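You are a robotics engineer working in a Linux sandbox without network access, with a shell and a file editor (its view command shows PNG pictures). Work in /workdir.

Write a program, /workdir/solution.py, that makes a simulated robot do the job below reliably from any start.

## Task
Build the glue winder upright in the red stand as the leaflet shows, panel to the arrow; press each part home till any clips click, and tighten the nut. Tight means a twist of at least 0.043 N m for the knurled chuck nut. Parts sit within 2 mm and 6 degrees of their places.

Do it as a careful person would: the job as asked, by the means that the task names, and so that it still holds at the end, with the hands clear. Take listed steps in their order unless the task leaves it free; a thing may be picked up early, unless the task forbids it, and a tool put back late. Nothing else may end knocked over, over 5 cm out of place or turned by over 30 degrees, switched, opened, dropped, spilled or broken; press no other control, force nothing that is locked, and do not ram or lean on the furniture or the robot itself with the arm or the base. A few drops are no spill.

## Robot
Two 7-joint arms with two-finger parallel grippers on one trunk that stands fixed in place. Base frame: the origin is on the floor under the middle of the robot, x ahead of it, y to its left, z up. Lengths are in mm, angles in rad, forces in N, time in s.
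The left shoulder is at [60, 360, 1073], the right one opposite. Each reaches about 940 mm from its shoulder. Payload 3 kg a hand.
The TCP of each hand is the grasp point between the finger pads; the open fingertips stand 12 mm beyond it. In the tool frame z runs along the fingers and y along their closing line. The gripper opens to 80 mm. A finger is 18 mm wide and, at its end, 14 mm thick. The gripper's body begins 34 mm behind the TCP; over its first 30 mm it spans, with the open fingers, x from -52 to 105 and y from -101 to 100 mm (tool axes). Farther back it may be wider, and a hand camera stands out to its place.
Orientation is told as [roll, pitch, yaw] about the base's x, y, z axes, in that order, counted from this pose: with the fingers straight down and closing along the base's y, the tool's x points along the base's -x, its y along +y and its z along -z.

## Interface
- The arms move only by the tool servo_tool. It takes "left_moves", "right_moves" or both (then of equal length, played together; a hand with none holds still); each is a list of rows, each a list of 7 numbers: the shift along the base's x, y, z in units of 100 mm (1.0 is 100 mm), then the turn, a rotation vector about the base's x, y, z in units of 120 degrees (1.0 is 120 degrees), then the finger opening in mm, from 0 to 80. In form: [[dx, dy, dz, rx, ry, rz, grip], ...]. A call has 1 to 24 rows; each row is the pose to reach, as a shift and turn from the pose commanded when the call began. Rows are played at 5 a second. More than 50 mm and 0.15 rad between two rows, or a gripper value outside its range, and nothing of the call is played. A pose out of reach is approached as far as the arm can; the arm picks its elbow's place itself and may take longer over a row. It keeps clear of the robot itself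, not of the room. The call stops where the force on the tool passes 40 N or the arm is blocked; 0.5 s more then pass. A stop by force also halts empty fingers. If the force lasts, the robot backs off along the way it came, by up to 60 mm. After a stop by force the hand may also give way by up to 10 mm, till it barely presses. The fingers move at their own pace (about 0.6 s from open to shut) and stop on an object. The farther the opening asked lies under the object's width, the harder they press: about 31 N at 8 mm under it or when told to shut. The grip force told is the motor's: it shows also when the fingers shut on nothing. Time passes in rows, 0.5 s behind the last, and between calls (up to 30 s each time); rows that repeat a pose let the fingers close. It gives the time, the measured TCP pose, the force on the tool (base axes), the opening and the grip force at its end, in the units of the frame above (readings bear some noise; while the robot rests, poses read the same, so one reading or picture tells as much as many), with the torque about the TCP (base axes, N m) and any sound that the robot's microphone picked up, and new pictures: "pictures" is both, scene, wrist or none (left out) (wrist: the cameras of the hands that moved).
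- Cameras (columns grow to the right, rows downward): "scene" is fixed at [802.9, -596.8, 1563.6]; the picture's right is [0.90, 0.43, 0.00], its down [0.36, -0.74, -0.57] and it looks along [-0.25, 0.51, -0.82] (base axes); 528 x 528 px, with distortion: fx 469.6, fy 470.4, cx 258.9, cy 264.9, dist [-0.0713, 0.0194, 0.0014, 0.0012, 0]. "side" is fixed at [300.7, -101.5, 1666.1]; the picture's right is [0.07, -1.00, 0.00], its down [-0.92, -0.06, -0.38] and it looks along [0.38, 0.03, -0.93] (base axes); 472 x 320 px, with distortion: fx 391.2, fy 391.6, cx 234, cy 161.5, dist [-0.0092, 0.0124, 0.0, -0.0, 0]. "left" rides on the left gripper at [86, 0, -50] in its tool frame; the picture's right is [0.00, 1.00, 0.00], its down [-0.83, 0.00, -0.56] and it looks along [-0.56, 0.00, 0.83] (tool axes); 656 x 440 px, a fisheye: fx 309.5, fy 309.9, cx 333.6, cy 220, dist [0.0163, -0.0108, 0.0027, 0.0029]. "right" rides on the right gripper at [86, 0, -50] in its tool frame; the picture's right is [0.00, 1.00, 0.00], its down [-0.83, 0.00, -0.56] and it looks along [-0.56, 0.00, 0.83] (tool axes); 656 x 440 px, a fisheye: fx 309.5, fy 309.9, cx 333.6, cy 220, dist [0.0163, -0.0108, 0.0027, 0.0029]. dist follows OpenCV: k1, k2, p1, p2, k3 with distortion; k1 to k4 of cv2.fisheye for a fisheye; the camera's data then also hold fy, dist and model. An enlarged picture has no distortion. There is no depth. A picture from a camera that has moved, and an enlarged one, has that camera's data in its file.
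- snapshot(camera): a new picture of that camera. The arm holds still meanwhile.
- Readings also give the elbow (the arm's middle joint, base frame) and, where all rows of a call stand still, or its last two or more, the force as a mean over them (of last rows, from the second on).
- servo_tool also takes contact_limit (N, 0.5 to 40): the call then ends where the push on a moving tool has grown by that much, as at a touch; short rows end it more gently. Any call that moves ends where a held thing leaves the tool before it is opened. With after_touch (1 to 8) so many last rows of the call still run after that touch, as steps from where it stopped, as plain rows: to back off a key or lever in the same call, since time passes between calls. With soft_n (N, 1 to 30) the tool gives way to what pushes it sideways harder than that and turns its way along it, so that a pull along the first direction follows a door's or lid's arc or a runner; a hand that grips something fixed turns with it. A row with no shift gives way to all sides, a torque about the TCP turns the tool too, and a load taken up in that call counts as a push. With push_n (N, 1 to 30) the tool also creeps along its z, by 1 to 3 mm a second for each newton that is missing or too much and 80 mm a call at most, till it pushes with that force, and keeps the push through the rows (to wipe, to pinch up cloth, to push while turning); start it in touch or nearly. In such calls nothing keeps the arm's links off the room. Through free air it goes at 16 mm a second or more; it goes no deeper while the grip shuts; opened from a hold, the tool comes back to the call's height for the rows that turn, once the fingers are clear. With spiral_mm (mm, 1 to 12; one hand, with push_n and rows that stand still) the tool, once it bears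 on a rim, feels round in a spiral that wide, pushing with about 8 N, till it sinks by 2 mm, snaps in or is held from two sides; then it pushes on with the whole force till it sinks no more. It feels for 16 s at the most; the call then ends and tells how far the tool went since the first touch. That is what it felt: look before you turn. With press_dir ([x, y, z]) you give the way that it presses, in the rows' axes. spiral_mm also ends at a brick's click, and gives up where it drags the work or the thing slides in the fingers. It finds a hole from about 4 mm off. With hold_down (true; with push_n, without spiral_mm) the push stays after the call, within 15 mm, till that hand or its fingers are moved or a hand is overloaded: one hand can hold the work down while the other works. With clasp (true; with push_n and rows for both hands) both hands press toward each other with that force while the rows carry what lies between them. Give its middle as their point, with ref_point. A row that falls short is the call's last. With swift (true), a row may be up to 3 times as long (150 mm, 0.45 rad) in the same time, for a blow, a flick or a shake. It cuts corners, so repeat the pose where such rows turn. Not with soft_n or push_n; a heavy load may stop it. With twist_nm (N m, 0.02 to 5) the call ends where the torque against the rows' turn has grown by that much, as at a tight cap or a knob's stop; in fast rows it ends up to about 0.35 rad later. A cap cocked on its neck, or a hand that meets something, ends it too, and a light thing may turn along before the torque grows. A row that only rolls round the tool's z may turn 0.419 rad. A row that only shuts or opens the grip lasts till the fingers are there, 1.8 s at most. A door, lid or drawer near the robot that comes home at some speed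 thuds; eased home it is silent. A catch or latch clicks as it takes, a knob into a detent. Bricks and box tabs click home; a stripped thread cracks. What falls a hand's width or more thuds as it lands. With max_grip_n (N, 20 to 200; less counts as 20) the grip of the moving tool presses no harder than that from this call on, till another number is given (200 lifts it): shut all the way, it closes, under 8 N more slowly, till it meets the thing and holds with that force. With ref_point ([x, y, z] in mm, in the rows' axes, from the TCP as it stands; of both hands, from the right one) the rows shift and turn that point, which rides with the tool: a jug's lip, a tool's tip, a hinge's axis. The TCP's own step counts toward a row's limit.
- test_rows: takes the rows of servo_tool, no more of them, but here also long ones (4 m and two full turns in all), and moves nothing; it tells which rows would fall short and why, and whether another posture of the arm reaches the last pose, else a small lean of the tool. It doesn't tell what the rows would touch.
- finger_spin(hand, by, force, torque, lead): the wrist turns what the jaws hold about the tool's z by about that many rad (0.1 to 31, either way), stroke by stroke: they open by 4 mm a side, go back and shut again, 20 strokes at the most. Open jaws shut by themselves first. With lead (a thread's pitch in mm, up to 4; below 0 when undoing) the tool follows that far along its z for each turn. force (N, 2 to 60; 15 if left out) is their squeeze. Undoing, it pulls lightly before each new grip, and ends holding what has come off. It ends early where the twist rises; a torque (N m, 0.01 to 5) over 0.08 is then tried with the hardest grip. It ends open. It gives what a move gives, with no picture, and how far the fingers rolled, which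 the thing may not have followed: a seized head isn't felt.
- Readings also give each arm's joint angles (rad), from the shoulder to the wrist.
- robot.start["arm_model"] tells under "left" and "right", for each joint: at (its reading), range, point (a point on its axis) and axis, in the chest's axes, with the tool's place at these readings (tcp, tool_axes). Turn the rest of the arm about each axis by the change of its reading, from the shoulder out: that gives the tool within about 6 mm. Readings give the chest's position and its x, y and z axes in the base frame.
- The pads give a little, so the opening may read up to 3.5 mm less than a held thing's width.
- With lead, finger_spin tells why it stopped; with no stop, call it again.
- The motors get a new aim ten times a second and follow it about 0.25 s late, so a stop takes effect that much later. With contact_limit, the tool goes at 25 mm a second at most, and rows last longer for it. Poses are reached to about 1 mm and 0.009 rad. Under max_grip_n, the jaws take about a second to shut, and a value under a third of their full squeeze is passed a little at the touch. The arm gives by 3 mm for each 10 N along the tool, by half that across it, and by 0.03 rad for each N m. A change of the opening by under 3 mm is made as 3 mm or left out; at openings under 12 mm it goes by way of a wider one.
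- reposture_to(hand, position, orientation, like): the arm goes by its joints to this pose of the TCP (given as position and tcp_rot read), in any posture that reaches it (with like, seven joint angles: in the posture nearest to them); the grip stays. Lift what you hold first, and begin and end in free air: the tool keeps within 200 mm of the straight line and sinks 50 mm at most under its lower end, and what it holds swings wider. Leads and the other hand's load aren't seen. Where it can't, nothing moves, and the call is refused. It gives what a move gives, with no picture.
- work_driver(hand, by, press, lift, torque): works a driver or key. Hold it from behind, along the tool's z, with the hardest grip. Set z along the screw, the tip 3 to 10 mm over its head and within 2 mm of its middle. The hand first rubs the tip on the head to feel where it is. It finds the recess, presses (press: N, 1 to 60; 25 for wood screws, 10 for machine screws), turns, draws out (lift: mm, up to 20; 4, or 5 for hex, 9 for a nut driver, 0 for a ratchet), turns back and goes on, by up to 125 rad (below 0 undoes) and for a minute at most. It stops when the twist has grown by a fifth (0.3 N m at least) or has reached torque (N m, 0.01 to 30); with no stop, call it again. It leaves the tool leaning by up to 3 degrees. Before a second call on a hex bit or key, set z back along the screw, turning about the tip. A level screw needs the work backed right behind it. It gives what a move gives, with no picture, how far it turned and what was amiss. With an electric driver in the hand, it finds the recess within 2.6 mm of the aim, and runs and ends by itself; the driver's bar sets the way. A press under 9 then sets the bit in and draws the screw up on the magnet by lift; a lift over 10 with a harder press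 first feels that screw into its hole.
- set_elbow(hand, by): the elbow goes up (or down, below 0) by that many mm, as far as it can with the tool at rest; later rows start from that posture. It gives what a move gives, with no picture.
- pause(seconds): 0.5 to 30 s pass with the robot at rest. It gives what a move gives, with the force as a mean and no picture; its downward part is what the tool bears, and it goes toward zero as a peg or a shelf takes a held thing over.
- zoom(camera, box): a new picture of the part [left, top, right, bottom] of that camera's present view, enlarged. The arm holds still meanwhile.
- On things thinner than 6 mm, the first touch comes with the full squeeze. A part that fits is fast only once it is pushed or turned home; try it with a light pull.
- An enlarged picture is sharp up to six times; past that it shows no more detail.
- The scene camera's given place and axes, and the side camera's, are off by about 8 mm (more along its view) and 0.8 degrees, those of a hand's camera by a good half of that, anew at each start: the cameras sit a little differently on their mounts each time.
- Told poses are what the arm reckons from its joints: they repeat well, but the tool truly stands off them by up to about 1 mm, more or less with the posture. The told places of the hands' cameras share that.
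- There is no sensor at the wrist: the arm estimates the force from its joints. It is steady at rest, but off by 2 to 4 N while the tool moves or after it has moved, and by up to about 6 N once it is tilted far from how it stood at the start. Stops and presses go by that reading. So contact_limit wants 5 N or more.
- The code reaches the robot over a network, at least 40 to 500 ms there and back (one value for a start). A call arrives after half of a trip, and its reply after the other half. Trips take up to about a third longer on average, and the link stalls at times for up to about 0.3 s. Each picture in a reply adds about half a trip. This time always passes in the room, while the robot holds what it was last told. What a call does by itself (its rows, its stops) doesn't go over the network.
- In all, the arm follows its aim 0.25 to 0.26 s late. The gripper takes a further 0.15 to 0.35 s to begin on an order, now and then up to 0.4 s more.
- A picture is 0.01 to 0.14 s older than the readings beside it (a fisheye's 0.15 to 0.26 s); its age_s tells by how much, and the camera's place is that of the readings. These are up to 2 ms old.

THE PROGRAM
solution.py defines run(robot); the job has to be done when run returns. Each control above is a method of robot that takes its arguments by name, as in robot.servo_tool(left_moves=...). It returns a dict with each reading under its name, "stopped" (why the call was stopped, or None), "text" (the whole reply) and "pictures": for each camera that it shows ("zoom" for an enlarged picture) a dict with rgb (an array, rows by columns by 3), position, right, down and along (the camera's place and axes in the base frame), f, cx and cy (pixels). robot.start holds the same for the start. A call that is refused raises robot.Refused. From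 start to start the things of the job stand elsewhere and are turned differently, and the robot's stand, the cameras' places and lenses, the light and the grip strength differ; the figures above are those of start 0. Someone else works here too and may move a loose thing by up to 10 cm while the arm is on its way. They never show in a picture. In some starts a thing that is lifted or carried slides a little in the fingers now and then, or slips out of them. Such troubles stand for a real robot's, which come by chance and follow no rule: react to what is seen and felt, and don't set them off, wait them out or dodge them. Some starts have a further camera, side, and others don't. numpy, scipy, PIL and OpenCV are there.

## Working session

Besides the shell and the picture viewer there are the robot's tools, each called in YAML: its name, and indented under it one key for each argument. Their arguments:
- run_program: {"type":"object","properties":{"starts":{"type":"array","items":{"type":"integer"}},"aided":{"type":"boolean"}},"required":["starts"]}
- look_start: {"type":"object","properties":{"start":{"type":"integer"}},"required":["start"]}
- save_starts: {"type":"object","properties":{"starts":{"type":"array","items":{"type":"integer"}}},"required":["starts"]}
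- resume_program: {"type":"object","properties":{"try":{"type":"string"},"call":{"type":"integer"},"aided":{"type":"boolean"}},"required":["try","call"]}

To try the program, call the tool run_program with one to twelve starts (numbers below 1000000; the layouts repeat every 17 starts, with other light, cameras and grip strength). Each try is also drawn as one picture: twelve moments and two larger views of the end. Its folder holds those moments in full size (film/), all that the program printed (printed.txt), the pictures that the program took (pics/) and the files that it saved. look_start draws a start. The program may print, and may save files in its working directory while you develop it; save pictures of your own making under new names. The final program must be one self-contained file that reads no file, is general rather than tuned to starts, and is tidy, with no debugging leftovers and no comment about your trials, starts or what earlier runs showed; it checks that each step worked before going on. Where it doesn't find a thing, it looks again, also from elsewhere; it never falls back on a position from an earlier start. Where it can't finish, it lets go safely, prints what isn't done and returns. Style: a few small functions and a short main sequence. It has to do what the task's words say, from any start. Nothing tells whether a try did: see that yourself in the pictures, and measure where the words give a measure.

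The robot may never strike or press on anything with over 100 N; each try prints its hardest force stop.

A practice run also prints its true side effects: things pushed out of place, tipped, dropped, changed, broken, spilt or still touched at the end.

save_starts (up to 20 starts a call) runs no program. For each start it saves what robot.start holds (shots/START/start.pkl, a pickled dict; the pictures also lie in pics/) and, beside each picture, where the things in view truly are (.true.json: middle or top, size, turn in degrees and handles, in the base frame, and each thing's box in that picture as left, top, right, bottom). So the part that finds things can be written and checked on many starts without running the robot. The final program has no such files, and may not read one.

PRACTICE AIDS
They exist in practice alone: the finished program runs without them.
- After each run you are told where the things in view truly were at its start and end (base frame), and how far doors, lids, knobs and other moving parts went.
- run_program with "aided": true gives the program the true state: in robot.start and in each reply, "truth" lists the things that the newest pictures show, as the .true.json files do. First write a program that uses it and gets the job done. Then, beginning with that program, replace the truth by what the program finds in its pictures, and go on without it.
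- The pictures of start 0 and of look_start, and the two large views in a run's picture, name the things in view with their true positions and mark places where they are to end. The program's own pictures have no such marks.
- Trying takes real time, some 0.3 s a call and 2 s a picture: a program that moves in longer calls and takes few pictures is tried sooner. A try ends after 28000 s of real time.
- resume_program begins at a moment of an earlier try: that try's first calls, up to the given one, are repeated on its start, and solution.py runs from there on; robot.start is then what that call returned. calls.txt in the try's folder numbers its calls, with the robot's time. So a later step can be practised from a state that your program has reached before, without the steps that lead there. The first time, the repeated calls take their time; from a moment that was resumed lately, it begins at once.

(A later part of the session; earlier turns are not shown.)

run_program:
  starts: [61,62,66,58,59,63]
  aided: true

```text
start 61: the program ran to its end; ended at 1233 s after 655 calls; force stops 0; side effects: none; picture: runs/040_start61/film.png
truly, at the start (base frame, mm): tail piece middle [509.0, -210.0, 747.0], turned 49.0 degrees; blue contact board middle [472.0, -131.0, 754.0], turned -44.0 degrees; round cell middle [574.0, -225.0, 757.0], turned 92.0 degrees; green control board middle [510.0, 10.0, 754.0], turned -44.0 degrees; drive motor middle [688.0, 30.0, 751.0], turned -14.0 degrees; gearbox middle [420.0, 19.0, 761.0], turned 6.0 degrees; ball bearing middle [658.0, -269.0, 755.0], turned -43.0 degrees; winding rod middle [790.0, -127.0, 792.0], turned -43.0 degrees; cell sleeve middle [514.0, 150.0, 750.0], turned 176.0 degrees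; motor mount middle [601.0, -35.0, 752.0], turned -33.0 degrees; tool housing middle [761.0, -79.0, 757.0], turned -95.0 degrees; nose piece middle [710.0, -316.0, 756.0], turned -43.0 degrees; chuck body middle [611.0, -250.0, 746.0], turned 89.0 degrees; knurled chuck nut middle [627.0, -333.0, 748.0], turned 73.0 degrees; grey parts board middle [515.0, -36.0, 746.0], turned -44.0 degrees; leaflet middle [830.0, 87.0, 873.0], turned -44.0 degrees
truly, at the end (base frame, mm): tail piece middle [629.0, -99.0, 761.0], turned -46.0 degrees; blue contact board middle [629.0, -99.0, 763.0], turned -46.0 degrees; round cell middle [629.0, -99.0, 782.0], turned 71.0 degrees; green control board middle [629.0, -99.0, 800.0], turned -46.0 degrees; drive motor middle [629.0, -99.0, 819.0], turned -43.0 degrees; gearbox middle [630.0, -99.0, 845.0], turned -41.0 degrees; ball bearing middle [630.0, -99.0, 844.0], turned 28.0 degrees; winding rod middle [630.0, -98.0, 916.0], turned -48.0 degrees; cell sleeve middle [629.0, -99.0, 785.0], turned -46.0 degrees; motor mount middle [629.0, -99.0, 809.0], turned -46.0 degrees; tool housing middle [629.0, -99.0, 807.0], turned -46.0 degrees; nose piece middle [629.0, -99.0, 853.0], turned -46.0 degrees; chuck body middle [630.0, -99.0, 868.0], turned -174.0 degrees; knurled chuck nut middle [630.0, -99.0, 877.0], turned -145.0 degrees; door middle [475.0, 900.0, 999.0], turned to 0.0 degrees (shut 0.0, open 100.0)
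truly, parts that move: door turns from 0 (shut) to 100 (open) degrees: 0 at the start, 0 to 0 on the way, 0 at the end
The glue winder is built and its nut is tight.

start 62: the program ran to its end; ended at 1275 s after 693 calls; force stops 1, the hardest at 40 N; side effects: none; picture: runs/040_start62/film.png
truly, at the start (base frame, mm): tail piece middle [457.0, 168.0, 752.0], turned 136.0 degrees; blue contact board middle [468.0, 44.0, 754.0], turned -45.0 degrees; round cell middle [533.0, -134.0, 757.0], turned 113.0 degrees; green control board middle [509.0, 184.0, 754.0], turned -45.0 degrees; drive motor middle [367.0, 55.0, 751.0], turned -52.0 degrees; gearbox middle [542.0, 264.0, 766.0], turned 120.0 degrees; ball bearing middle [609.0, -104.0, 755.0], turned -47.0 degrees; collet middle [554.0, -17.0, 746.0], turned 160.0 degrees; winding rod middle [750.0, 29.0, 792.0], turned -47.0 degrees; cell sleeve middle [688.0, 118.0, 750.0], turned 148.0 degrees; motor mount middle [486.0, 1.0, 750.0], turned -20.0 degrees; tool housing middle [605.0, -47.0, 757.0], turned 164.0 degrees; nose piece middle [657.0, -155.0, 756.0], turned -47.0 degrees; chuck body middle [723.0, 155.0, 746.0], turned -3.0 degrees; knurled chuck nut middle [866.0, 11.0, 748.0], turned -97.0 degrees; grey parts board middle [513.0, 138.0, 746.0], turned -45.0 degrees
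truly, at the end (base frame, mm): tail piece middle [629.0, 43.0, 761.0], turned 134.0 degrees; blue contact board middle [629.0, 43.0, 763.0], turned -46.0 degrees; round cell middle [629.0, 42.0, 782.0], turned 58.0 degrees; green control board middle [629.0, 43.0, 800.0], turned -47.0 degrees; drive motor middle [629.0, 43.0, 819.0], turned -50.0 degrees; gearbox middle [629.0, 43.0, 845.0], turned 128.0 degrees; collet middle [629.0, 42.0, 875.0], turned 127.0 degrees; winding rod middle [629.0, 43.0, 916.0], turned -72.0 degrees; cell sleeve middle [629.0, 43.0, 785.0], turned 134.0 degrees; motor mount middle [629.0, 43.0, 809.0], turned -47.0 degrees; tool housing middle [629.0, 43.0, 807.0], turned -46.0 degrees; nose piece middle [629.0, 43.0, 853.0], turned -46.0 degrees; chuck body middle [629.0, 43.0, 868.0], turned 82.0 degrees; knurled chuck nut middle [629.0, 43.0, 877.0], turned 16.0 degrees; door lever middle [679.0, 837.0, 1021.0], turned to -0.0 degrees (shut 0.0, open 40.0)
truly, parts that move: door lever turns from 0 (shut) to 40 (open) degrees: -0 at the start, -0 to -0 on the way, -0 at the end
The glue winder is built and its nut is tight.

start 66: the program ran to its end; ended at 1258 s after 647 calls; force stops 1, the hardest at 40 N; side effects: none; picture: runs/040_start66/film.png
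truly, at the start (base frame, mm): tail piece middle [547.0, -281.0, 747.0], turned -174.0 degrees; blue contact board middle [433.0, -79.0, 754.0], turned -53.0 degrees; round cell middle [691.0, -20.0, 757.0], turned 144.0 degrees; green control board middle [494.0, 54.0, 754.0], turned -53.0 degrees; drive motor middle [561.0, 32.0, 756.0], turned -110.0 degrees; gearbox middle [483.0, -66.0, 766.0], turned 141.0 degrees; ball bearing middle [649.0, -279.0, 755.0], turned -38.0 degrees; winding rod middle [770.0, -128.0, 792.0], turned -38.0 degrees; cell sleeve middle [502.0, -185.0, 750.0], turned -61.0 degrees; motor mount middle [618.0, -170.0, 747.0], turned 93.0 degrees; tool housing middle [652.0, -400.0, 753.0], turned -127.0 degrees; nose piece middle [703.0, -323.0, 756.0], turned -38.0 degrees; chuck body middle [566.0, -224.0, 746.0], turned 157.0 degrees; knurled chuck nut middle [697.0, -125.0, 748.0], turned -41.0 degrees; leaflet middle [842.0, 77.0, 873.0], turned -56.0 degrees; grey parts board middle [491.0, 8.0, 746.0], turned -53.0 degrees
truly, at the end (base frame, mm): tail piece middle [630.0, -99.0, 761.0], turned 135.0 degrees; blue contact board middle [630.0, -98.0, 763.0], turned 136.0 degrees; round cell middle [630.0, -98.0, 782.0], turned 106.0 degrees; green control board middle [630.0, -98.0, 800.0], turned -45.0 degrees; drive motor middle [630.0, -98.0, 819.0], turned 135.0 degrees; gearbox middle [630.0, -98.0, 845.0], turned 135.0 degrees; ball bearing middle [630.0, -99.0, 844.0], turned 40.0 degrees; winding rod middle [699.0, -58.0, 743.0], turned 108.0 degrees; cell sleeve middle [630.0, -99.0, 785.0], turned 135.0 degrees; motor mount middle [630.0, -99.0, 809.0], turned 135.0 degrees; tool housing middle [630.0, -99.0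, 807.0], turned -45.0 degrees; nose piece middle [630.0, -99.0, 853.0], turned -45.0 degrees; chuck body middle [630.0, -99.0, 868.0], turned -123.0 degrees; knurled chuck nut middle [628.0, -100.0, 880.0], turned 57.0 degrees; door middle [475.0, 900.0, 999.0], turned to 0.0 degrees (shut 0.0, open 100.0)
truly, parts that move: door turns from 0 (shut) to 100 (open) degrees: 0 at the start, 0 to 0 on the way, 0 at the end
Stopped: no hand gets over the nut. Not done: build the nut in, tighten the nut, set the rod upright.

start 58: the program ran to its end; ended at 1806 s after 1039 calls; force stops 0; side effects: none; picture: runs/040_start58/film.png
truly, at the start (base frame, mm): tail piece middle [578.0, 209.0, 747.0], turned -106.0 degrees; blue contact board middle [531.0, -56.0, 754.0], turned -42.0 degrees; round cell middle [694.0, -115.0, 757.0], turned -150.0 degrees; green control board middle [566.0, 86.0, 754.0], turned -42.0 degrees; drive motor middle [580.0, -100.0, 751.0], turned 146.0 degrees; gearbox middle [485.0, -6.0, 766.0], turned 29.0 degrees; ball bearing middle [677.0, -257.0, 755.0], turned -42.0 degrees; collet middle [845.0, -185.0, 751.0], turned -1.0 degrees; winding rod middle [807.0, -113.0, 792.0], turned -42.0 degrees; cell sleeve middle [643.0, -57.0, 752.0], turned 24.0 degrees; motor mount middle [409.0, 45.0, 747.0], turned 126.0 degrees; tool housing middle [809.0, 30.0, 753.0], turned 118.0 degrees; nose piece middle [729.0, -304.0, 756.0], turned -42.0 degrees; chuck body middle [737.0, 105.0, 746.0], turned -164.0 degrees; knurled chuck nut middle [578.0, -181.0, 748.0], turned -155.0 degrees; grey parts board middle [572.0, 40.0, 746.0], turned -42.0 degrees
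truly, at the end (base frame, mm): tail piece middle [700.0, -28.0, 761.0], turned 135.0 degrees; blue contact board middle [699.0, -28.0, 763.0], turned -45.0 degrees; round cell middle [699.0, -28.0, 782.0], turned 178.0 degrees; green control board middle [699.0, -28.0, 800.0], turned -45.0 degrees; drive motor middle [699.0, -28.0, 819.0], turned 135.0 degrees; gearbox middle [702.0, -26.0, 845.0], turned -46.0 degrees; ball bearing middle [702.0, -27.0, 844.0], turned 10.0 degrees; collet middle [845.0, -185.0, 751.0], turned -1.0 degrees; winding rod middle [808.0, -114.0, 792.0], turned -42.0 degrees; cell sleeve middle [700.0, -28.0, 785.0], turned -45.0 degrees; motor mount middle [700.0, -28.0, 809.0], turned 135.0 degrees; tool housing middle [700.0, -28.0, 807.0], turned -45.0 degrees; nose piece middle [730.0, -304.0, 756.0], turned -41.0 degrees; chuck body middle [737.0, 105.0, 746.0], turned -164.0 degrees; knurled chuck nut middle [578.0, -181.0, 748.0], turned -155.0 degrees
Stopped: the nose piece doesn't go into the housing. Not done: build the nose piece in, build the chuck body in, build the collet in, build the rod in, build the nut in, tighten the nut, set the rod upright.

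start 59: the program ran to its end; ended at 1247 s after 691 calls; force stops 1, the hardest at 40 N; side effects: none; picture: runs/040_start59/film.png
truly, at the start (base frame, mm): tail piece middle [385.0, 26.0, 752.0], turned -16.0 degrees; blue contact board middle [433.0, -62.0, 754.0], turned -45.0 degrees; round cell middle [668.0, 23.0, 757.0], turned 84.0 degrees; green control board middle [474.0, 78.0, 754.0], turned -45.0 degrees; drive motor middle [524.0, 86.0, 756.0], turned 90.0 degrees; gearbox middle [630.0, -106.0, 761.0], turned -37.0 degrees; ball bearing middle [619.0, -230.0, 755.0], turned -42.0 degrees; collet middle [505.0, -241.0, 746.0], turned 70.0 degrees; winding rod middle [749.0, -87.0, 792.0], turned -42.0 degrees; cell sleeve middle [558.0, 152.0, 752.0], turned 66.0 degrees; motor mount middle [354.0, 84.0, 747.0], turned -13.0 degrees; tool housing middle [598.0, 4.0, 757.0], turned 69.0 degrees; nose piece middle [671.0, -277.0, 756.0], turned -42.0 degrees; chuck body middle [343.0, -80.0, 746.0], turned -140.0 degrees; knurled chuck nut middle [505.0, -145.0, 748.0], turned 85.0 degrees; grey parts board middle [477.0, 32.0, 746.0], turned -45.0 degrees
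truly, at the end (base frame, mm): tail piece middle [594.0, -63.0, 761.0], turned -46.0 degrees; blue contact board middle [594.0, -64.0, 763.0], turned -47.0 degrees; round cell middle [594.0, -63.0, 782.0], turned 45.0 degrees; green control board middle [594.0, -64.0, 800.0], turned -46.0 degrees; drive motor middle [594.0, -63.0, 819.0], turned 137.0 degrees; gearbox middle [594.0, -63.0, 845.0], turned -44.0 degrees; ball bearing middle [594.0, -63.0, 844.0], turned 67.0 degrees; collet middle [594.0, -63.0, 875.0], turned 56.0 degrees; winding rod middle [594.0, -63.0, 916.0], turned -25.0 degrees; cell sleeve middle [594.0, -63.0, 785.0], turned 134.0 degrees; motor mount middle [594.0, -63.0, 809.0], turned -46.0 degrees; tool housing middle [594.0, -63.0, 807.0], turned -46.0 degrees; nose piece middle [594.0, -63.0, 853.0], turned -46.0 degrees; chuck body middle [594.0, -63.0, 868.0], turned -123.0 degrees; knurled chuck nut middle [594.0, -63.0, 877.0], turned -143.0 degrees
The glue winder is built and its nut is tight.

start 63: the program ran to its end; ended at 1551 s after 859 calls; force stops 1, the hardest at 40 N; side effects: none; picture: runs/040_start63/film.png
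truly, at the start (base frame, mm): tail piece middle [482.0, 87.0, 747.0], turned 155.0 degrees; blue contact board middle [569.0, 103.0, 754.0], turned -82.0 degrees; round cell middle [459.0, -142.0, 757.0], turned 22.0 degrees; green control board middle [686.0, 190.0, 754.0], turned -82.0 degrees; drive motor middle [485.0, 209.0, 751.0], turned -93.0 degrees; gearbox middle [762.0, 222.0, 766.0], turned 165.0 degrees; ball bearing middle [560.0, -127.0, 755.0], turned -94.0 degrees; collet middle [807.0, 42.0, 746.0], turned 59.0 degrees; winding rod middle [753.0, -143.0, 792.0], turned -94.0 degrees; cell sleeve middle [485.0, 12.0, 750.0], turned 67.0 degrees; motor mount middle [558.0, 20.0, 747.0], turned -148.0 degrees; tool housing middle [665.0, -212.0, 758.0], turned 145.0 degrees; nose piece middle [554.0, -197.0, 756.0], turned -94.0 degrees; chuck body middle [722.0, -154.0, 751.0], turned -24.0 degrees; knurled chuck nut middle [625.0, -61.0, 748.0], turned -69.0 degrees; new battery middle [725.0, -335.0, 756.0], turned -90.0 degrees
truly, at the end (base frame, mm): tail piece middle [675.0, -15.0, 761.0], turned 89.0 degrees; blue contact board middle [675.0, -15.0, 763.0], turned -91.0 degrees; round cell middle [675.0, -15.0, 782.0], turned 55.0 degrees; green control board middle [675.0, -15.0, 800.0], turned -90.0 degrees; drive motor middle [675.0, -15.0, 819.0], turned -90.0 degrees; gearbox middle [675.0, -15.0, 845.0], turned 92.0 degrees; ball bearing middle [675.0, -15.0, 844.0], turned -23.0 degrees; winding rod middle [676.0, -16.0, 916.0], turned -17.0 degrees; cell sleeve middle [675.0, -15.0, 785.0], turned 90.0 degrees; motor mount middle [675.0, -15.0, 809.0], turned -91.0 degrees; tool housing middle [675.0, -15.0, 807.0], turned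 -91.0 degrees; nose piece middle [675.0, -15.0, 853.0], turned -91.0 degrees; chuck body middle [675.0, -15.0, 868.0], turned 106.0 degrees; knurled chuck nut middle [675.0, -15.0, 877.0], turned -72.0 degrees; swollen battery middle [610.0, -670.0, 743.0], turned -90.0 degrees; yellow back cover middle [725.0, -514.0, 755.0], turned -90.0 degrees
The glue winder is built and its nut is tight.
```

```bash
cd /workdir; for s in 61 62 59 63 66 58; do echo "=== $s"; grep -nE "Trouble:|Refused|stopped|force|WRONG|NO WAY|panel|rod stands|missing|False" runs/040_start$s/log.txt | grep -v "raise Trouble\|snap\|stopped at a touch\|contact_limit" | cut -c1-230 | head -24; done
```

```text
=== 61
1:missing []
197:  panel [-0.3   1.16 -0.98 -0.22  0.1   0.73]
239:   # 407 servo_tool stopped in row 9 (right hand): the force on the tool changed by as much as was asked; the commanded pose now lies on the row's line, as far along as the tool got
253:<run_path>.Trouble: something is in the way of the right hand
259:   # 417 servo_tool stopped in row 3 (right hand): the force on the tool changed by as much as was asked; the commanded pose now lies on the row's line, as far along as the tool got
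273:<run_path>.Trouble: something is in the way of the right hand
394:  rod stands [629.01 -98.43 867.97   0.52   4.13  -0.04]
402:  rod stands [629.4  -97.73 867.84   0.08   0.44   0.1 ]
=== 62
1:missing []
196:  panel [ 0.24  1.36 -0.15 -0.14  0.17  0.6 ]
266:   # 449 servo_tool stopped in row 2 (left hand): the force on the tool passed its limit at 40 N (the readings are from after the stop); the commanded pose is now the measured one
374:  rod stands [629.48  42.53 868.78  -1.48  -3.14  -0.07]
385:  rod stands [629.02  42.21 868.63  -2.82   3.86  -0.76]
397:  rod stands [628.8   42.26 869.24  -3.05   3.49  -1.33]
409:  rod stands [629.28  42.18 868.96  -0.52  -0.14  -1.68]
=== 59
1:missing []
45:   # 128 servo_tool stopped in row 7 (right hand): the force on the tool changed by as much as was asked; the commanded pose now lies on the row's line, as far along as the tool got
59:<run_path>.Trouble: something is in the way of the right hand
240:  panel [-0.02 -0.95 -2.29 -0.16  0.21  0.27]
303:   # 492 servo_tool stopped in row 3 (right hand): the force on the tool passed its limit at 40 N (the readings are from after the stop); the commanded pose is now the measured one
405:  rod stands [593.61 -63.34 868.1   -5.42   1.22  -0.15]
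416:  rod stands [593.6  -63.62 868.01  -0.23   0.36  -0.47]
=== 63
1:missing []
187:   # 334 servo_tool stopped in row 6 (right hand): the force on the tool changed by as much as was asked; the commanded pose now lies on the row's line, as far along as the tool got
201:<run_path>.Trouble: something is in the way of the right hand
218:  panel [-1.36  0.67  1.21 -0.19 -0.19 -0.84]
296:Refused: it found no way there; nothing moved
339:Refused: it found no way there; nothing moved
382:Refused: it found no way there; nothing moved
420:   # 565 servo_tool stopped in row 2 (left hand): the force on the tool passed its limit at 40 N (the readings are from after the stop); the commanded pose is now the measured one
527:  rod stands [675.76 -13.86 868.46   5.09   1.12   0.04]
536:  rod stands [676.07 -14.71 868.82  -0.6   -5.22   0.72]
548:  rod stands [676.15 -14.6  868.57  -0.72  -4.75   1.31]
559:  rod stands [676.22 -14.02 868.85  -0.6   -4.94   1.81]
568:  rod stands [675.99 -14.42 868.89  -2.34  -3.42   2.32]
580:<run_path>.Trouble: the rod doesn't stay upright
583:  rod stands [676.2  -14.66 868.77  -0.93  -4.88   0.17]
595:  rod stands [675.99 -14.42 868.57   0.15   0.16   0.31]
=== 66
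1:missing []
202:  panel [-1.18  1.69  1.15 -0.28  0.2   0.95]
247:   # 420 servo_tool stopped in row 2 (right hand): the force on the tool passed its limit at 40 N (the readings are from after the stop); the commanded pose is now the measured one
320:   # 535 servo_tool stopped in row 4 (right hand): the force on the tool changed by as much as was asked; the commanded pose now lies on the row's line, as far along as the tool got
357:<run_path>.Trouble: no hand gets over the nut
374:<run_path>.Trouble: no hand gets over the nut
391:<run_path>.Trouble: no hand gets over the nut
408:<run_path>.Trouble: no hand gets over the nut
425:<run_path>.Trouble: no hand gets over the nut
442:<run_path>.Trouble: no hand gets over the nut
=== 58
1:missing []
204:   # 354 servo_tool stopped in row 5 (right hand): the held thing left the tool; the commanded pose is now the measured one
220:<run_path>.Trouble: the right arm was stopped in row 5 (right hand): the held thing left the tool; the commanded pose is now the measured one
243:   # 405 servo_tool stopped in row 3 (right hand): the force on the tool changed by as much as was asked; the commanded pose now lies on the row's line, as far along as the tool got
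258:  panel [-0.86  1.07  0.8  -0.21  0.23  1.19]
322:<run_path>.Trouble: the nose piece doesn't go into the housing
370:<run_path>.Trouble: the nose piece doesn't go into the housing
419:<run_path>.Trouble: the nose piece doesn't go into the housing
470:<run_path>.Trouble: the nose piece doesn't go into the housing
520:<run_path>.Trouble: the nose piece doesn't go into the housing
571:<run_path>.Trouble: the nose piece doesn't go into the housing
```

```bash
cd /workdir; awk '/^checkpoint collet/,0' runs/040_start66/log.txt | grep -v "home_in\|^  File\|^    [a-z~^(]" | cut -c1-250 | head -70
```

```text
checkpoint collet call 492 t None cpu 141 MB 478
rod right 30/0 last []
 measure rod True moved [ 0.14 -0.28  4.92] 1.1 [ 769.9  -127.04  747.69    0.      0.      0.53] low 3.08 vs truth [-0.1   0.96  2.79] yaw -38.0 tilt 1.0
rod right 30/0 last []
  width 1.2 of 1.9 37.6
 sight 506 moved [-0.88 -0.32 -1.59 -0.57  0.98 -0.49] build [0.   0.09 0.32] in stand [ -0.56  -1.29 146.68  -0.82   2.65  29.71] last [ -1.38  -1.5  128.2   -0.38   1.96  -0.02] 0.66
 sight 509 moved [-0.06 -0.06 -0.37 -0.02 -0.06 -0.37] build [-0.08 -0.08  0.15] in stand [ -1.29  -1.2  143.43   0.25   2.18  28.84] last [ -1.45  -1.39 128.05  -0.43   1.9   -0.02] 0.70
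  peck collet [ 0.26  0.53 12.3   0.28  0.13 28.75] h -0.85 [-2.7  0.   5.3]
  peck collet [ 0.82  0.53 12.39 -0.13 -0.45 28.86] h -0.76 [-1.8  0.1  5.9]
  peck collet [ 0.96 -0.47 12.41  0.28  0.13 28.75] h -0.74 [-0.2  1.1  5.1]
 sight 517 moved [ 0.11  0.08 -0.16 -0.01 -0.15 -0.43] build [ 0.03  0.03 -0.1 ] in stand [ -1.03  -2.05 143.06   0.26   2.03  28.47] last [ -1.44  -1.42 128.03  -0.41   1.9   -0.02] 0.70
  peck collet [ 0.62  0.55 12.36 -0.21 -0.02 28.36] h -0.79 [ 0.6 -0.4  5.8]
  peck collet [-0.2   0.26 12.43  0.32  0.03 28.44] h -0.72 [-1.3  0.3  6.5]
  peck collet [ 0.38  1.24 12.36  0.32  0.03 28.49] h -0.79 [-1.7 -0.2  5.4]
 sight 525 moved [-0.16 -0.04 -0.25  0.09 -0.05 -0.54] build [0.07 0.08 0.11] in stand [ -0.94  -1.46 142.7    0.31   1.96  27.92] last [ -1.55  -1.53 128.02  -0.36   1.86  -0.02] 0.68
  peck collet [ 0.02  0.08 11.99 -0.2   0.04 27.93] h -1.16 [-1.7 -0.5  5.6]
  peck collet [-0.54 -0.41 11.96 -0.12 -0.04 27.94] h -1.19 [-1.4 -1.1  7.4]
  peck collet [ 0.67  1.26 11.93  0.42  0.09 27.78] h -1.22 [-1.2  0.9  5.4]
 sight 533 moved [-0.13 -0.09 -0.73 -0.06  0.15 -0.51] build [ 0.1  -0.07  0.2 ] in stand [ -1.51  -1.15 142.88   0.25   2.14  27.35] last [ -1.67  -1.39 127.95  -0.4    1.8   -0.02] 0.69
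  peck collet [-0.18  0.63 11.31  0.34 -0.34 27.44] h -1.84 [-2.2  1.8  4.5]
   # 535 servo_tool stopped in row 4 (right hand): the force on the tool changed by as much as was asked; the commanded pose now lies on the row's line, as far along as the tool got
   press from 10.83
   press gone [ 0.2  0.1 -0.3] lag [0.2 0.1 1.7] [-1.2 -0.2  3. ] 1.2 0.1
   press gone [-0.4 -0.3 -0.5] lag [ 0.14 -0.1   2.7 ] [-0.5 -0.2  6.8] 1.2 0.2
 sight 542 moved [ 0.24  0.06  0.34 -0.75  8.27  0.34] build [-0.04 -0.02  0.26] in stand [ -1.01  -0.86 128.65  -2.58   7.85  27.66] last [ -1.71  -1.34 127.99  -0.41   1.79  -0.02] 0.64
SEATED rod [ 0.68  0.48  0.29 -2.61  6.   27.65] 0.64 
TRUTH chuc [ -0.7  -1.6 127.7]/0 coll [  0.   -1.  134.7]/6 rod [  5.    2.4 174.7]/9
checkpoint rod call 542 t None cpu 152 MB 478
nut right 330/40 last []
 measure nut True moved [-0.75  0.46  3.24] 0.3 [ 696.16 -124.42  742.06   -0.     -0.     -2.88] low 2.46 vs truth [-0.84  0.58  1.86] yaw -41.0 tilt 0.0
nut right 330/40 last []
  width 15.0 of 15.9 38.1
 sight 556 moved [  6.03  -0.08  -4.59   1.1  -20.27   0.12] build [-1.45 -0.28 -2.8 ] in stand [  4.75   9.76 238.22  34.24   2.03 145.03] last [ -0.66  -0.83 128.6   -4.47   6.93   0.05] 0.34
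 sight 559 moved [ -0.17  -2.76  -0.3  -12.24   0.04  -0.09] build [-0.7   0.16 -0.11] in stand [ 11.     7.8  207.75   3.06  -7.27 149.  ] last [ -0.66  -0.75 128.59  -4.32   6.93   0.04] 0.25
 sight 561 moved [-2.8   1.13  4.13  0.13 -2.32 -0.06] build [-0.05  0.08 -0.31] in stand [ 12.98   4.97 211.9    6.13  -7.92 148.93] last [ -0.66  -0.75 128.59  -4.31   6.93   0.04] 0.23
  peck rod [ -0.22   0.06  74.65   0.01  -0.11 149.95] h -3.85 [ 1.   1.7 -3. ]
 sight 568 moved [ 0.03 -0.22  1.34 -0.22  1.41 -0.13] build [ 0.45 -0.16  1.83] in stand [ -2.57  -0.97 142.04  -3.     0.06 149.3 ] last [ -0.68  -0.84 128.6   -4.38   6.96   0.05] 0.12
 sight 570 moved [ 3.21  0.44 -0.77  9.04  0.45 -0.56] build [ 0.06  0.05 -0.49] in stand [ -5.54   0.2  141.64  -0.35  11.94 148.21] last [ -0.63  -0.74 128.59  -4.33   6.93   0.04] 0.17
  peck chuck body [  0.62   0.49  21.39  -0.45  -0.27 149.13] h 2.69 [-2.8  1.4 13.6]
  peck chuck body [  0.49   0.39  15.67  -0.02  -0.27 149.21] h -3.03 [0.4 1.8 1.7]
   press from 2.37
   press gone [ 0.1  0.  -0.3] lag [ 0.49 -0.39  1.28] [-0.3  0.5  2.3] 14.0 0.4
   press gone [ 0.5  0.1 -0.4] lag [ 0.96 -0.29  2.38] [-0.7  0.5  4.9] 14.0 0.4
 sight 580 moved [-3.65  2.44  0.15 -1.1   0.21 -0.59] build [ 0.09 -0.48 -0.18] in stand [  0.94  -3.81 134.38  -1.39  -1.96 148.55] last [ -0.68  -0.63 128.59  -4.27   6.97   0.04] 0.24
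SEATED nut [  0.11   1.12   2.36   0.04  -0.37 149.18] 0.24 
TROUBLE Traceback (most recent call last):
           ~~~~~~~~~^^^^^^^^^^^^^^^^^^^^^^
<run_path>.Trouble: no hand gets over the nut

 sight 591 moved [ 1.15  2.26  3.28 19.72  2.7   1.  ] build [0.79 0.63 2.53] in stand [ -0.03   0.3  132.62  19.73   2.1    1.08] last [ -0.67  -0.63 128.59  -4.27   6.96   0.04] 0.45
 sight 593 moved [ 0.12 -0.04 -0.54 -0.2   0.02 -0.45] build [ 0.15  0.08 -0.33] in stand [  0.02   0.28 132.42  19.53   2.2    0.64] last [ -0.65  -0.62 128.59  -4.26   6.95   0.04] 0.50
SEATED nut [ 1.02  1.35  0.43 19.44  2.74  0.57] 0.50 
TROUBLE Traceback (most recent call last):
           ~~~~~~~~~~^^^^^^^^^^^^
<run_path>.Trouble: no hand gets over the nut

 sight 603 moved [ 0.93  1.17 -0.15 19.96  3.33 -2.  ] build [-0.21 -0.17 -0.69] in stand [ -0.03   0.38 132.53  20.06   2.78  -1.93] last [ -0.7   -0.57 128.59  -4.23   6.99   0.04] 0.53
 sight 605 moved [ 0.01  0.05 -0.06  0.07  0.07 -2.87] build [ 0.04  0.02 -0.06] in stand [ -0.04   0.4  132.54  20.06   3.36  -4.76] last [ -0.67  -0.6  128.59  -4.24   6.98   0.04] 0.55
SEATED nut [ 1.01  1.56  0.5  19.89  3.78 -4.82] 0.55 
TROUBLE Traceback (most recent call last):
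           ~~~~~~~~~~^^^^^^^^^^^^
<run_path>.Trouble: no hand gets over the nut

 sight 615 moved [ 1.16  2.03  1.18 19.94  3.11 -1.36] build [0.4  0.21 0.71] in stand [ -0.02   0.44 132.51  20.1    2.68  -1.3 ] last [ -0.72  -0.58 128.59  -4.23   7.02   0.03] 0.52
 sight 617 moved [-0.15 -0.    0.4  -0.04  0.12 -3.14] build [-0.16  0.01  0.4 ] in stand [ -0.04   0.41 132.49  19.99   3.35  -4.39] last [ -0.78  -0.6  128.6   -4.24   7.05   0.03] 0.55
SEATED nut [ 1.    1.64  0.44 19.8   3.63 -4.42] 0.55 
TROUBLE Traceback (most recent call last):
           ~~~~~~~~~~^^^^^^^^^^^^
<run_path>.Trouble: no hand gets over the nut
```

```bash
cd /workdir; cat dev/v.py; ls runs/040_start66/d5*jpg | head -20; python3 - <<'EOF'
import cv2,numpy as np
ims=[cv2.imread(f'/workdir/runs/040_start66/d{n}_s.jpg') for n in (542,556,559,568)]
cv2.imwrite('/tmp/a.jpg',cv2.resize(np.vstack([np.hstack(ims[:2]),np.hstack(ims[2:])]),None,fx=.78,fy=.78,interpolation=cv2.INTER_AREA))
EOF
```

```text
import sys,cv2,numpy as np,glob
r=sys.argv[1]; ims=[cv2.imread(glob.glob(f'/workdir/runs/{r}/d{int(n):03d}_*.jpg')[0]) for n in sys.argv[2:]]
im=np.vstack(ims); 
if len(ims)>2: im=cv2.resize(im,None,fx=.75,fy=.75,interpolation=cv2.INTER_AREA)
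cv2.imwrite('/tmp/a.jpg',im)
runs/040_start66/d506_s.jpg
runs/040_start66/d509_s.jpg
runs/040_start66/d517_s.jpg
runs/040_start66/d525_s.jpg
runs/040_start66/d533_s.jpg
runs/040_start66/d542_s.jpg
runs/040_start66/d547_m.jpg
runs/040_start66/d556_s.jpg
runs/040_start66/d559_s.jpg
runs/040_start66/d561_s.jpg
runs/040_start66/d568_s.jpg
runs/040_start66/d570_s.jpg
runs/040_start66/d580_s.jpg
runs/040_start66/d591_s.jpg
runs/040_start66/d593_s.jpg
```

View /tmp/a.jpg

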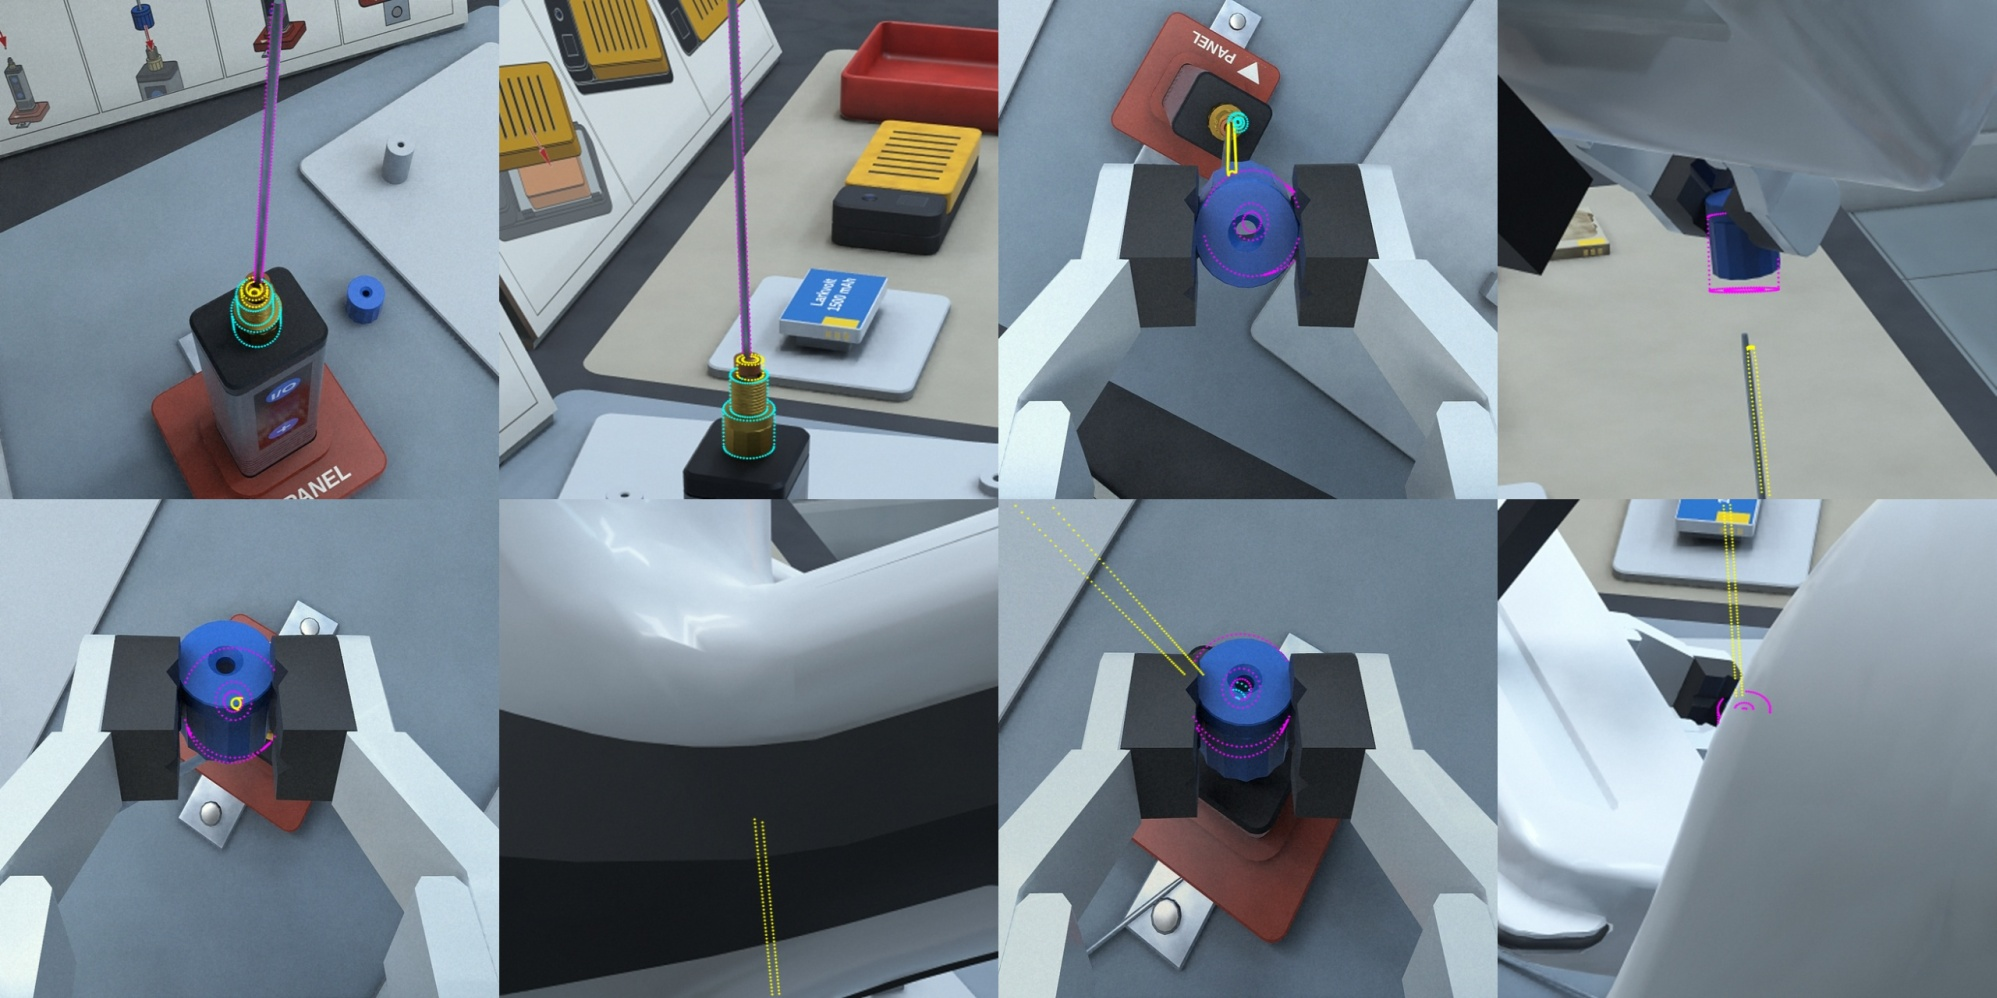

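```bash
cd /workdir; f() { sed -n "$2,$3p" runs/040_start$1/log.txt | grep -v "^  File\|^    [a-z~^(_]\|^     *[~^]" | cut -c1-235; echo ------; }; g() { sed -n "$2,$3p" runs/040_start$1/log.txt | grep -v "^  File\|^    [a-gi-z~^(_]\|^     *[~^]" | cut -c1-200; echo ------; }; f 62 256 272; f 59 294 308; f 63 411 424; f 66 240 252; g 61 234 290
```

```text
 sight 438 moved [-0.12  0.26  0.28 -4.27  0.08 -0.39] build [-0.55 -0.93  0.37] in stand [  -0.02    0.7   141.42   -2.23    4.91 -122.81] last [  0.19  -0.25 106.61   0.06   0.09  -0.13] 0.53
 sight 441 moved [ 0.04  0.19  0.05  0.62 -0.16  0.06] build [ 0.02 -0.32  0.01] in stand [   0.36   -0.78  128.41    0.22   -0.99 -122.92] last [  0.2   -0.16 106.59   0.12   0.07  -0.18] 0.49
  peck gearbox [   0.28   -0.45   40.02   -0.29    0.18 -120.51] h -3.38 [-0.8  0.1 -0.8]
   press from 4.42
   press gone [-0.1  0.3 -1.8] lag [-0.12 -0.22  0.37] [ 0.7  0.8 -0.4] 11.5 0.2
   press gone [ 0.2  0.1 -3.1] lag [ 0.11 -0.21  1.57] [-0.2 -0.1  3.4] 11.5 0.1
   press gone [-0.3  0.4 -3.4] lag [ 0.22 -0.06  3.77] [ 0.  -0.7  7.6] 11.5 0.3
   press gone [ 0.5  0.3 -3.5] lag [ 1.25 -0.01  6.17] [-1.4 -0.4 14.4] 11.5 0.4
   press gone [-0.1  0.4 -3.7] lag [1.65 0.12 8.47] [-0.7  0.8 17.5] 11.5 0.6
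   press gone [-0.3  0.3 -3.5] lag [ 1.92 -0.06 11.17] [-0.2  0.5 24.8] 11.5 0.8
   # 449 servo_tool stopped in row 2 (left hand): the force on the tool passed its limit at 40 N (the readings are from after the stop); the commanded pose is now the measured one
 sight 453 moved [-0.17 -1.19 -0.03 -0.83 -0.05 -0.48] build [-0.02  0.2  -0.18] in stand [  -0.08   -0.55  119.31    0.08    0.33 -123.32] last [  0.18  -0.18 106.61   0.16   0.12  -0.16] 0.54
SEATED chuck body [  -0.28    0.01    1.53   -0.04    0.21 -120.83] 0.54 
   press gone [ 0.  -0.1 -1.8] lag [0.43 0.3  0.15] [ 0.4 -2.2  1.3] 0.0 0.4
   press gone [ 0.4 -0.2 -2.3] lag [0.83 0.13 2.15] [ 0.7 -1.5  5.5] 0.0 0.3
------
  peck gearbox [ 0.44 -0.77 40.61 -0.06  0.31 31.74] h -2.79 [-0.2 -0.6  2.5]
   press from 5.01
   press gone [ 0.   0.3 -2.4] lag [ 0.54 -0.4   0.3 ] [-0.1 -0.1 -0.1] 11.2 0.5
   press gone [ 0.3  0.3 -3.8] lag [ 0.84 -0.19  1.4 ] [0.5 0.1 2.9] 11.2 0.4
   press gone [ 0.  -0.3 -4.2] lag [ 1.11 -0.36  3.5 ] [0.3 0.5 6.5] 11.2 0.4
   press gone [-0.3 -0.3 -4.5] lag [ 1.21 -0.4   5.7 ] [ 0.   0.6 11.5] 11.2 0.5
   press gone [-0.3 -0.3 -5. ] lag [ 1.44 -0.47  7.7 ] [-0.9  0.5 18.5] 11.2 0.6
   # 491 servo_tool heard: snap
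   press gone [ 0.  -0.1 -5. ] lag [ 2.1  -0.31 10.2 ] [-2.2 -0.3 23.4] 11.2 0.8
   # 492 servo_tool stopped in row 3 (right hand): the force on the tool passed its limit at 40 N (the readings are from after the stop); the commanded pose is now the measured one
 sight 496 moved [-0.64 -0.51 -0.35 -1.87 -0.19 -0.12] build [-0.16 -0.09 -0.19] in stand [  0.26  -0.29 118.29  -1.3    0.01  31.68] last [  0.43   0.3  106.65   0.02  -0.06   0.23] 0.52
SEATED chuck body [ 0.35 -0.96  0.47 -1.21 -0.   31.72] 0.52 CLICKED
TRUTH hous [ 0.4  0.  67.4]/0 nose [  0.4  -0.1 113.4]/0 chuc [  0.4  -0.1 128.4]/0
checkpoint chuck body call 496 t None cpu 125 MB 497
collet right 210/0 last []
------
 sight 557 moved [ 0.01  0.07 -0.01  0.48 -0.   -0.04] build [0.68 0.09 0.31] in stand [  0.52   0.48 127.75   0.41  -0.14 -60.63] last [  0.34   0.2  106.53  -0.17   0.04   0.15] 0.46
  peck gearbox [  0.43  -0.49  39.84   0.     0.08 -60.7 ] h -3.56 [-0.1 -0.1 -2.8]
   press from 4.24
   press gone [ 0.3  0.2 -1.8] lag [-0.25 -0.82  0.14] [-1.  -0.4  0.1] 11.3 0.1
   press gone [ 0.5  0.1 -3.3] lag [ 0.16 -0.78  1.14] [-0.3 -0.1  4. ] 11.3 0.3
   press gone [-0.4  0.3 -3.5] lag [ 0.08 -0.76  3.44] [-0.8  0.6  7.6] 11.3 0.4
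   press gone [-0.1  0.5 -3.8] lag [ 0.65 -0.7   5.64] [-0.9  0.  11.2] 11.3 0.6
   press gone [-0.2  0.5 -3.9] lag [ 1.04 -0.6   8.04] [-0.9  0.2 15. ] 11.3 0.8
   press gone [ 0.1  0.5 -3.8] lag [ 1.76 -0.54 10.64] [ 0.  -0.1 20. ] 11.3 1.0
   # 565 servo_tool stopped in row 2 (left hand): the force on the tool passed its limit at 40 N (the readings are from after the stop); the commanded pose is now the measured one
 sight 569 moved [-0.08 -0.91 -0.07 -0.44 -0.31 -0.55] build [-0.25  0.15 -0.15] in stand [  0.86   0.89 119.35   0.09  -0.12 -61.24] last [  0.38   0.15 106.56  -0.16   0.07   0.19] 0.51
SEATED chuck body [  0.13   0.36   1.6    0.47  -0.22 -61.29] 0.51 
------
   press gone [ 0.2 -0.1 -1.2] lag [ 0.51 -0.06  1.2 ] [-2.  -0.7  2.4] 6.8 0.2
   press gone [ 0.4  0.  -1.4] lag [ 0.85 -0.03  3.5 ] [-2.2 -1.1  6.4] 6.8 0.2
   press gone [ 0.1 -0.1 -1.5] lag [1.61 0.24 5.9 ] [-1.6 -1.4 11.3] 6.8 0.4
   press gone [-0.2 -0.3 -1.5] lag [2.08 0.39 8.4 ] [-3.8  0.  24.7] 6.8 0.4
   # 420 servo_tool stopped in row 2 (right hand): the force on the tool passed its limit at 40 N (the readings are from after the stop); the commanded pose is now the measured one
 sight 424 moved [ 0.12 -0.21  0.37  0.03 -0.06 -0.14] build [0.31 0.71 0.23] in stand [ -0.45  -0.61 106.82  -0.73   0.01 179.97] last [-0.2  -0.29 20.98 -0.15 -0.24 -0.13] 0.50
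SEATED nose piece [   0.11   -0.54    1.43    0.35    0.22 -179.91] 0.50 
TRUTH bear [ -0.6  -1.3 104.2]/0 hous [-0.6 -1.2 67.2]/0 nose [ -0.6  -1.3 113.2]/0
checkpoint nose piece call 424 t None cpu 130 MB 478
chuck body right 270/-90 stopover [ 558.61 -233.4   745.91   69.28   69.28   69.28] []
------
TRUTH bear [  0.4   0.9 104.6]/0 hous [-0.2  0.  67.6]/0 nose [ -0.4   0.2 113.6]/0
checkpoint nose piece call 400 t None cpu 111 MB 481
chuck body right 270/-90 stopover [ 557.23 -233.41  746.67   69.28   69.28   69.28] []
 measure chuck body True moved [-0.66 -0.11  0.75] 178.8 [ 601.19 -249.48  745.3   -68.92   69.85  -69.85] low -1.36 vs truth [-0.46  0.39 -0.7 ] yaw 89.0 tilt 90.0
chuck body right 90/-50 last []
   # 407 servo_tool stopped in row 9 (right hand): the force on the tool changed by as much as was asked; the commanded pose now lies on the row's line, as far along as the tool got
    home_in [-0.28  0.07  4.54] [ 0.8 -2.   2.2] TOUCH
TROUBLE Traceback (most recent call last):
<run_path>.Trouble: something is in the way of the right hand

chuck body right 90/-50 last []
 measure chuck body True moved [-0.23  0.1   0.17] 0.1 [ 600.96 -249.4   745.47  -68.97   69.76  -69.76] low -1.19 vs truth [-0.69  0.49 -0.53] yaw 89.0 tilt 90.0
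chuck body right 90/-50 last []
    home_in [-0.05  0.06  4.37] [-1.3 -0.4  7.9] None
   # 417 servo_tool stopped in row 3 (right hand): the force on the tool changed by as much as was asked; the commanded pose now lies on the row's line, as far along as the tool got
    home_in [ 0.25 -0.04  4.37] [ 1.4 -0.8  2.1] TOUCH
TROUBLE Traceback (most recent call last):
<run_path>.Trouble: something is in the way of the right hand

chuck body right 90/-90 stopover [ 557.23 -233.42  746.66  -69.28   69.28  -69.28] []
 measure chuck body True moved [ 0.35 -0.04 -0.38] 0.2 [ 601.31 -249.41  745.09  -68.9    69.88  -69.88] low -1.57 vs truth [-0.34  0.46 -0.91] yaw 89.0 tilt 90.0
chuck body right 90/-90 stopover [ 557.23 -233.42  746.66  -69.28   69.28  -69.28] []
    home_in [-0.41 -0.15  1.91] [ 1.9 -1.3  2.6] None
    home_in [ 0.39  0.05 -0.39] [ 2.1 -1.6  2.7] None
    home_in [ 0.39  0.15 -0.29] [ 1.7 -2.   2.8] None
  width 11.3 of 12.7 40.3
    home_in [0.03 0.12 1.47] [ 1.2 -1.6  2. ] None
    home_in [ 0.03 -0.18  0.17] [ 1.  -1.1  1.3] None
chuck body right 90/-60 last []
 measure chuck body True moved [ 0.12  0.66 -1.12] 0.6 [ 557.47 -233.02  745.71  -69.36   69.17  -69.16] low -0.95 vs truth [-1.18  1.   -0.29] yaw 89.0 tilt 94.0
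chuck body right 90/-60 last []
    home_in [-0.15  0.08  1.65] [ 1.5 -2.3  1.4] None
    home_in [ 0.05 -0.12  0.35] [ 2.5 -2.6  1.2] None
  width 11.1 of 12.7 40.1
 sight 449 moved [ 0.18  1.29  0.22 -1.77 -0.91 -0.38] build [-0.42  2.25  0.45] in stand [  0.74   1.25 138.89  -1.48  -1.37  28.25] last [ -0.56   0.71 106.43  -0.23  -0.13  -0.64] 0.44
------
```

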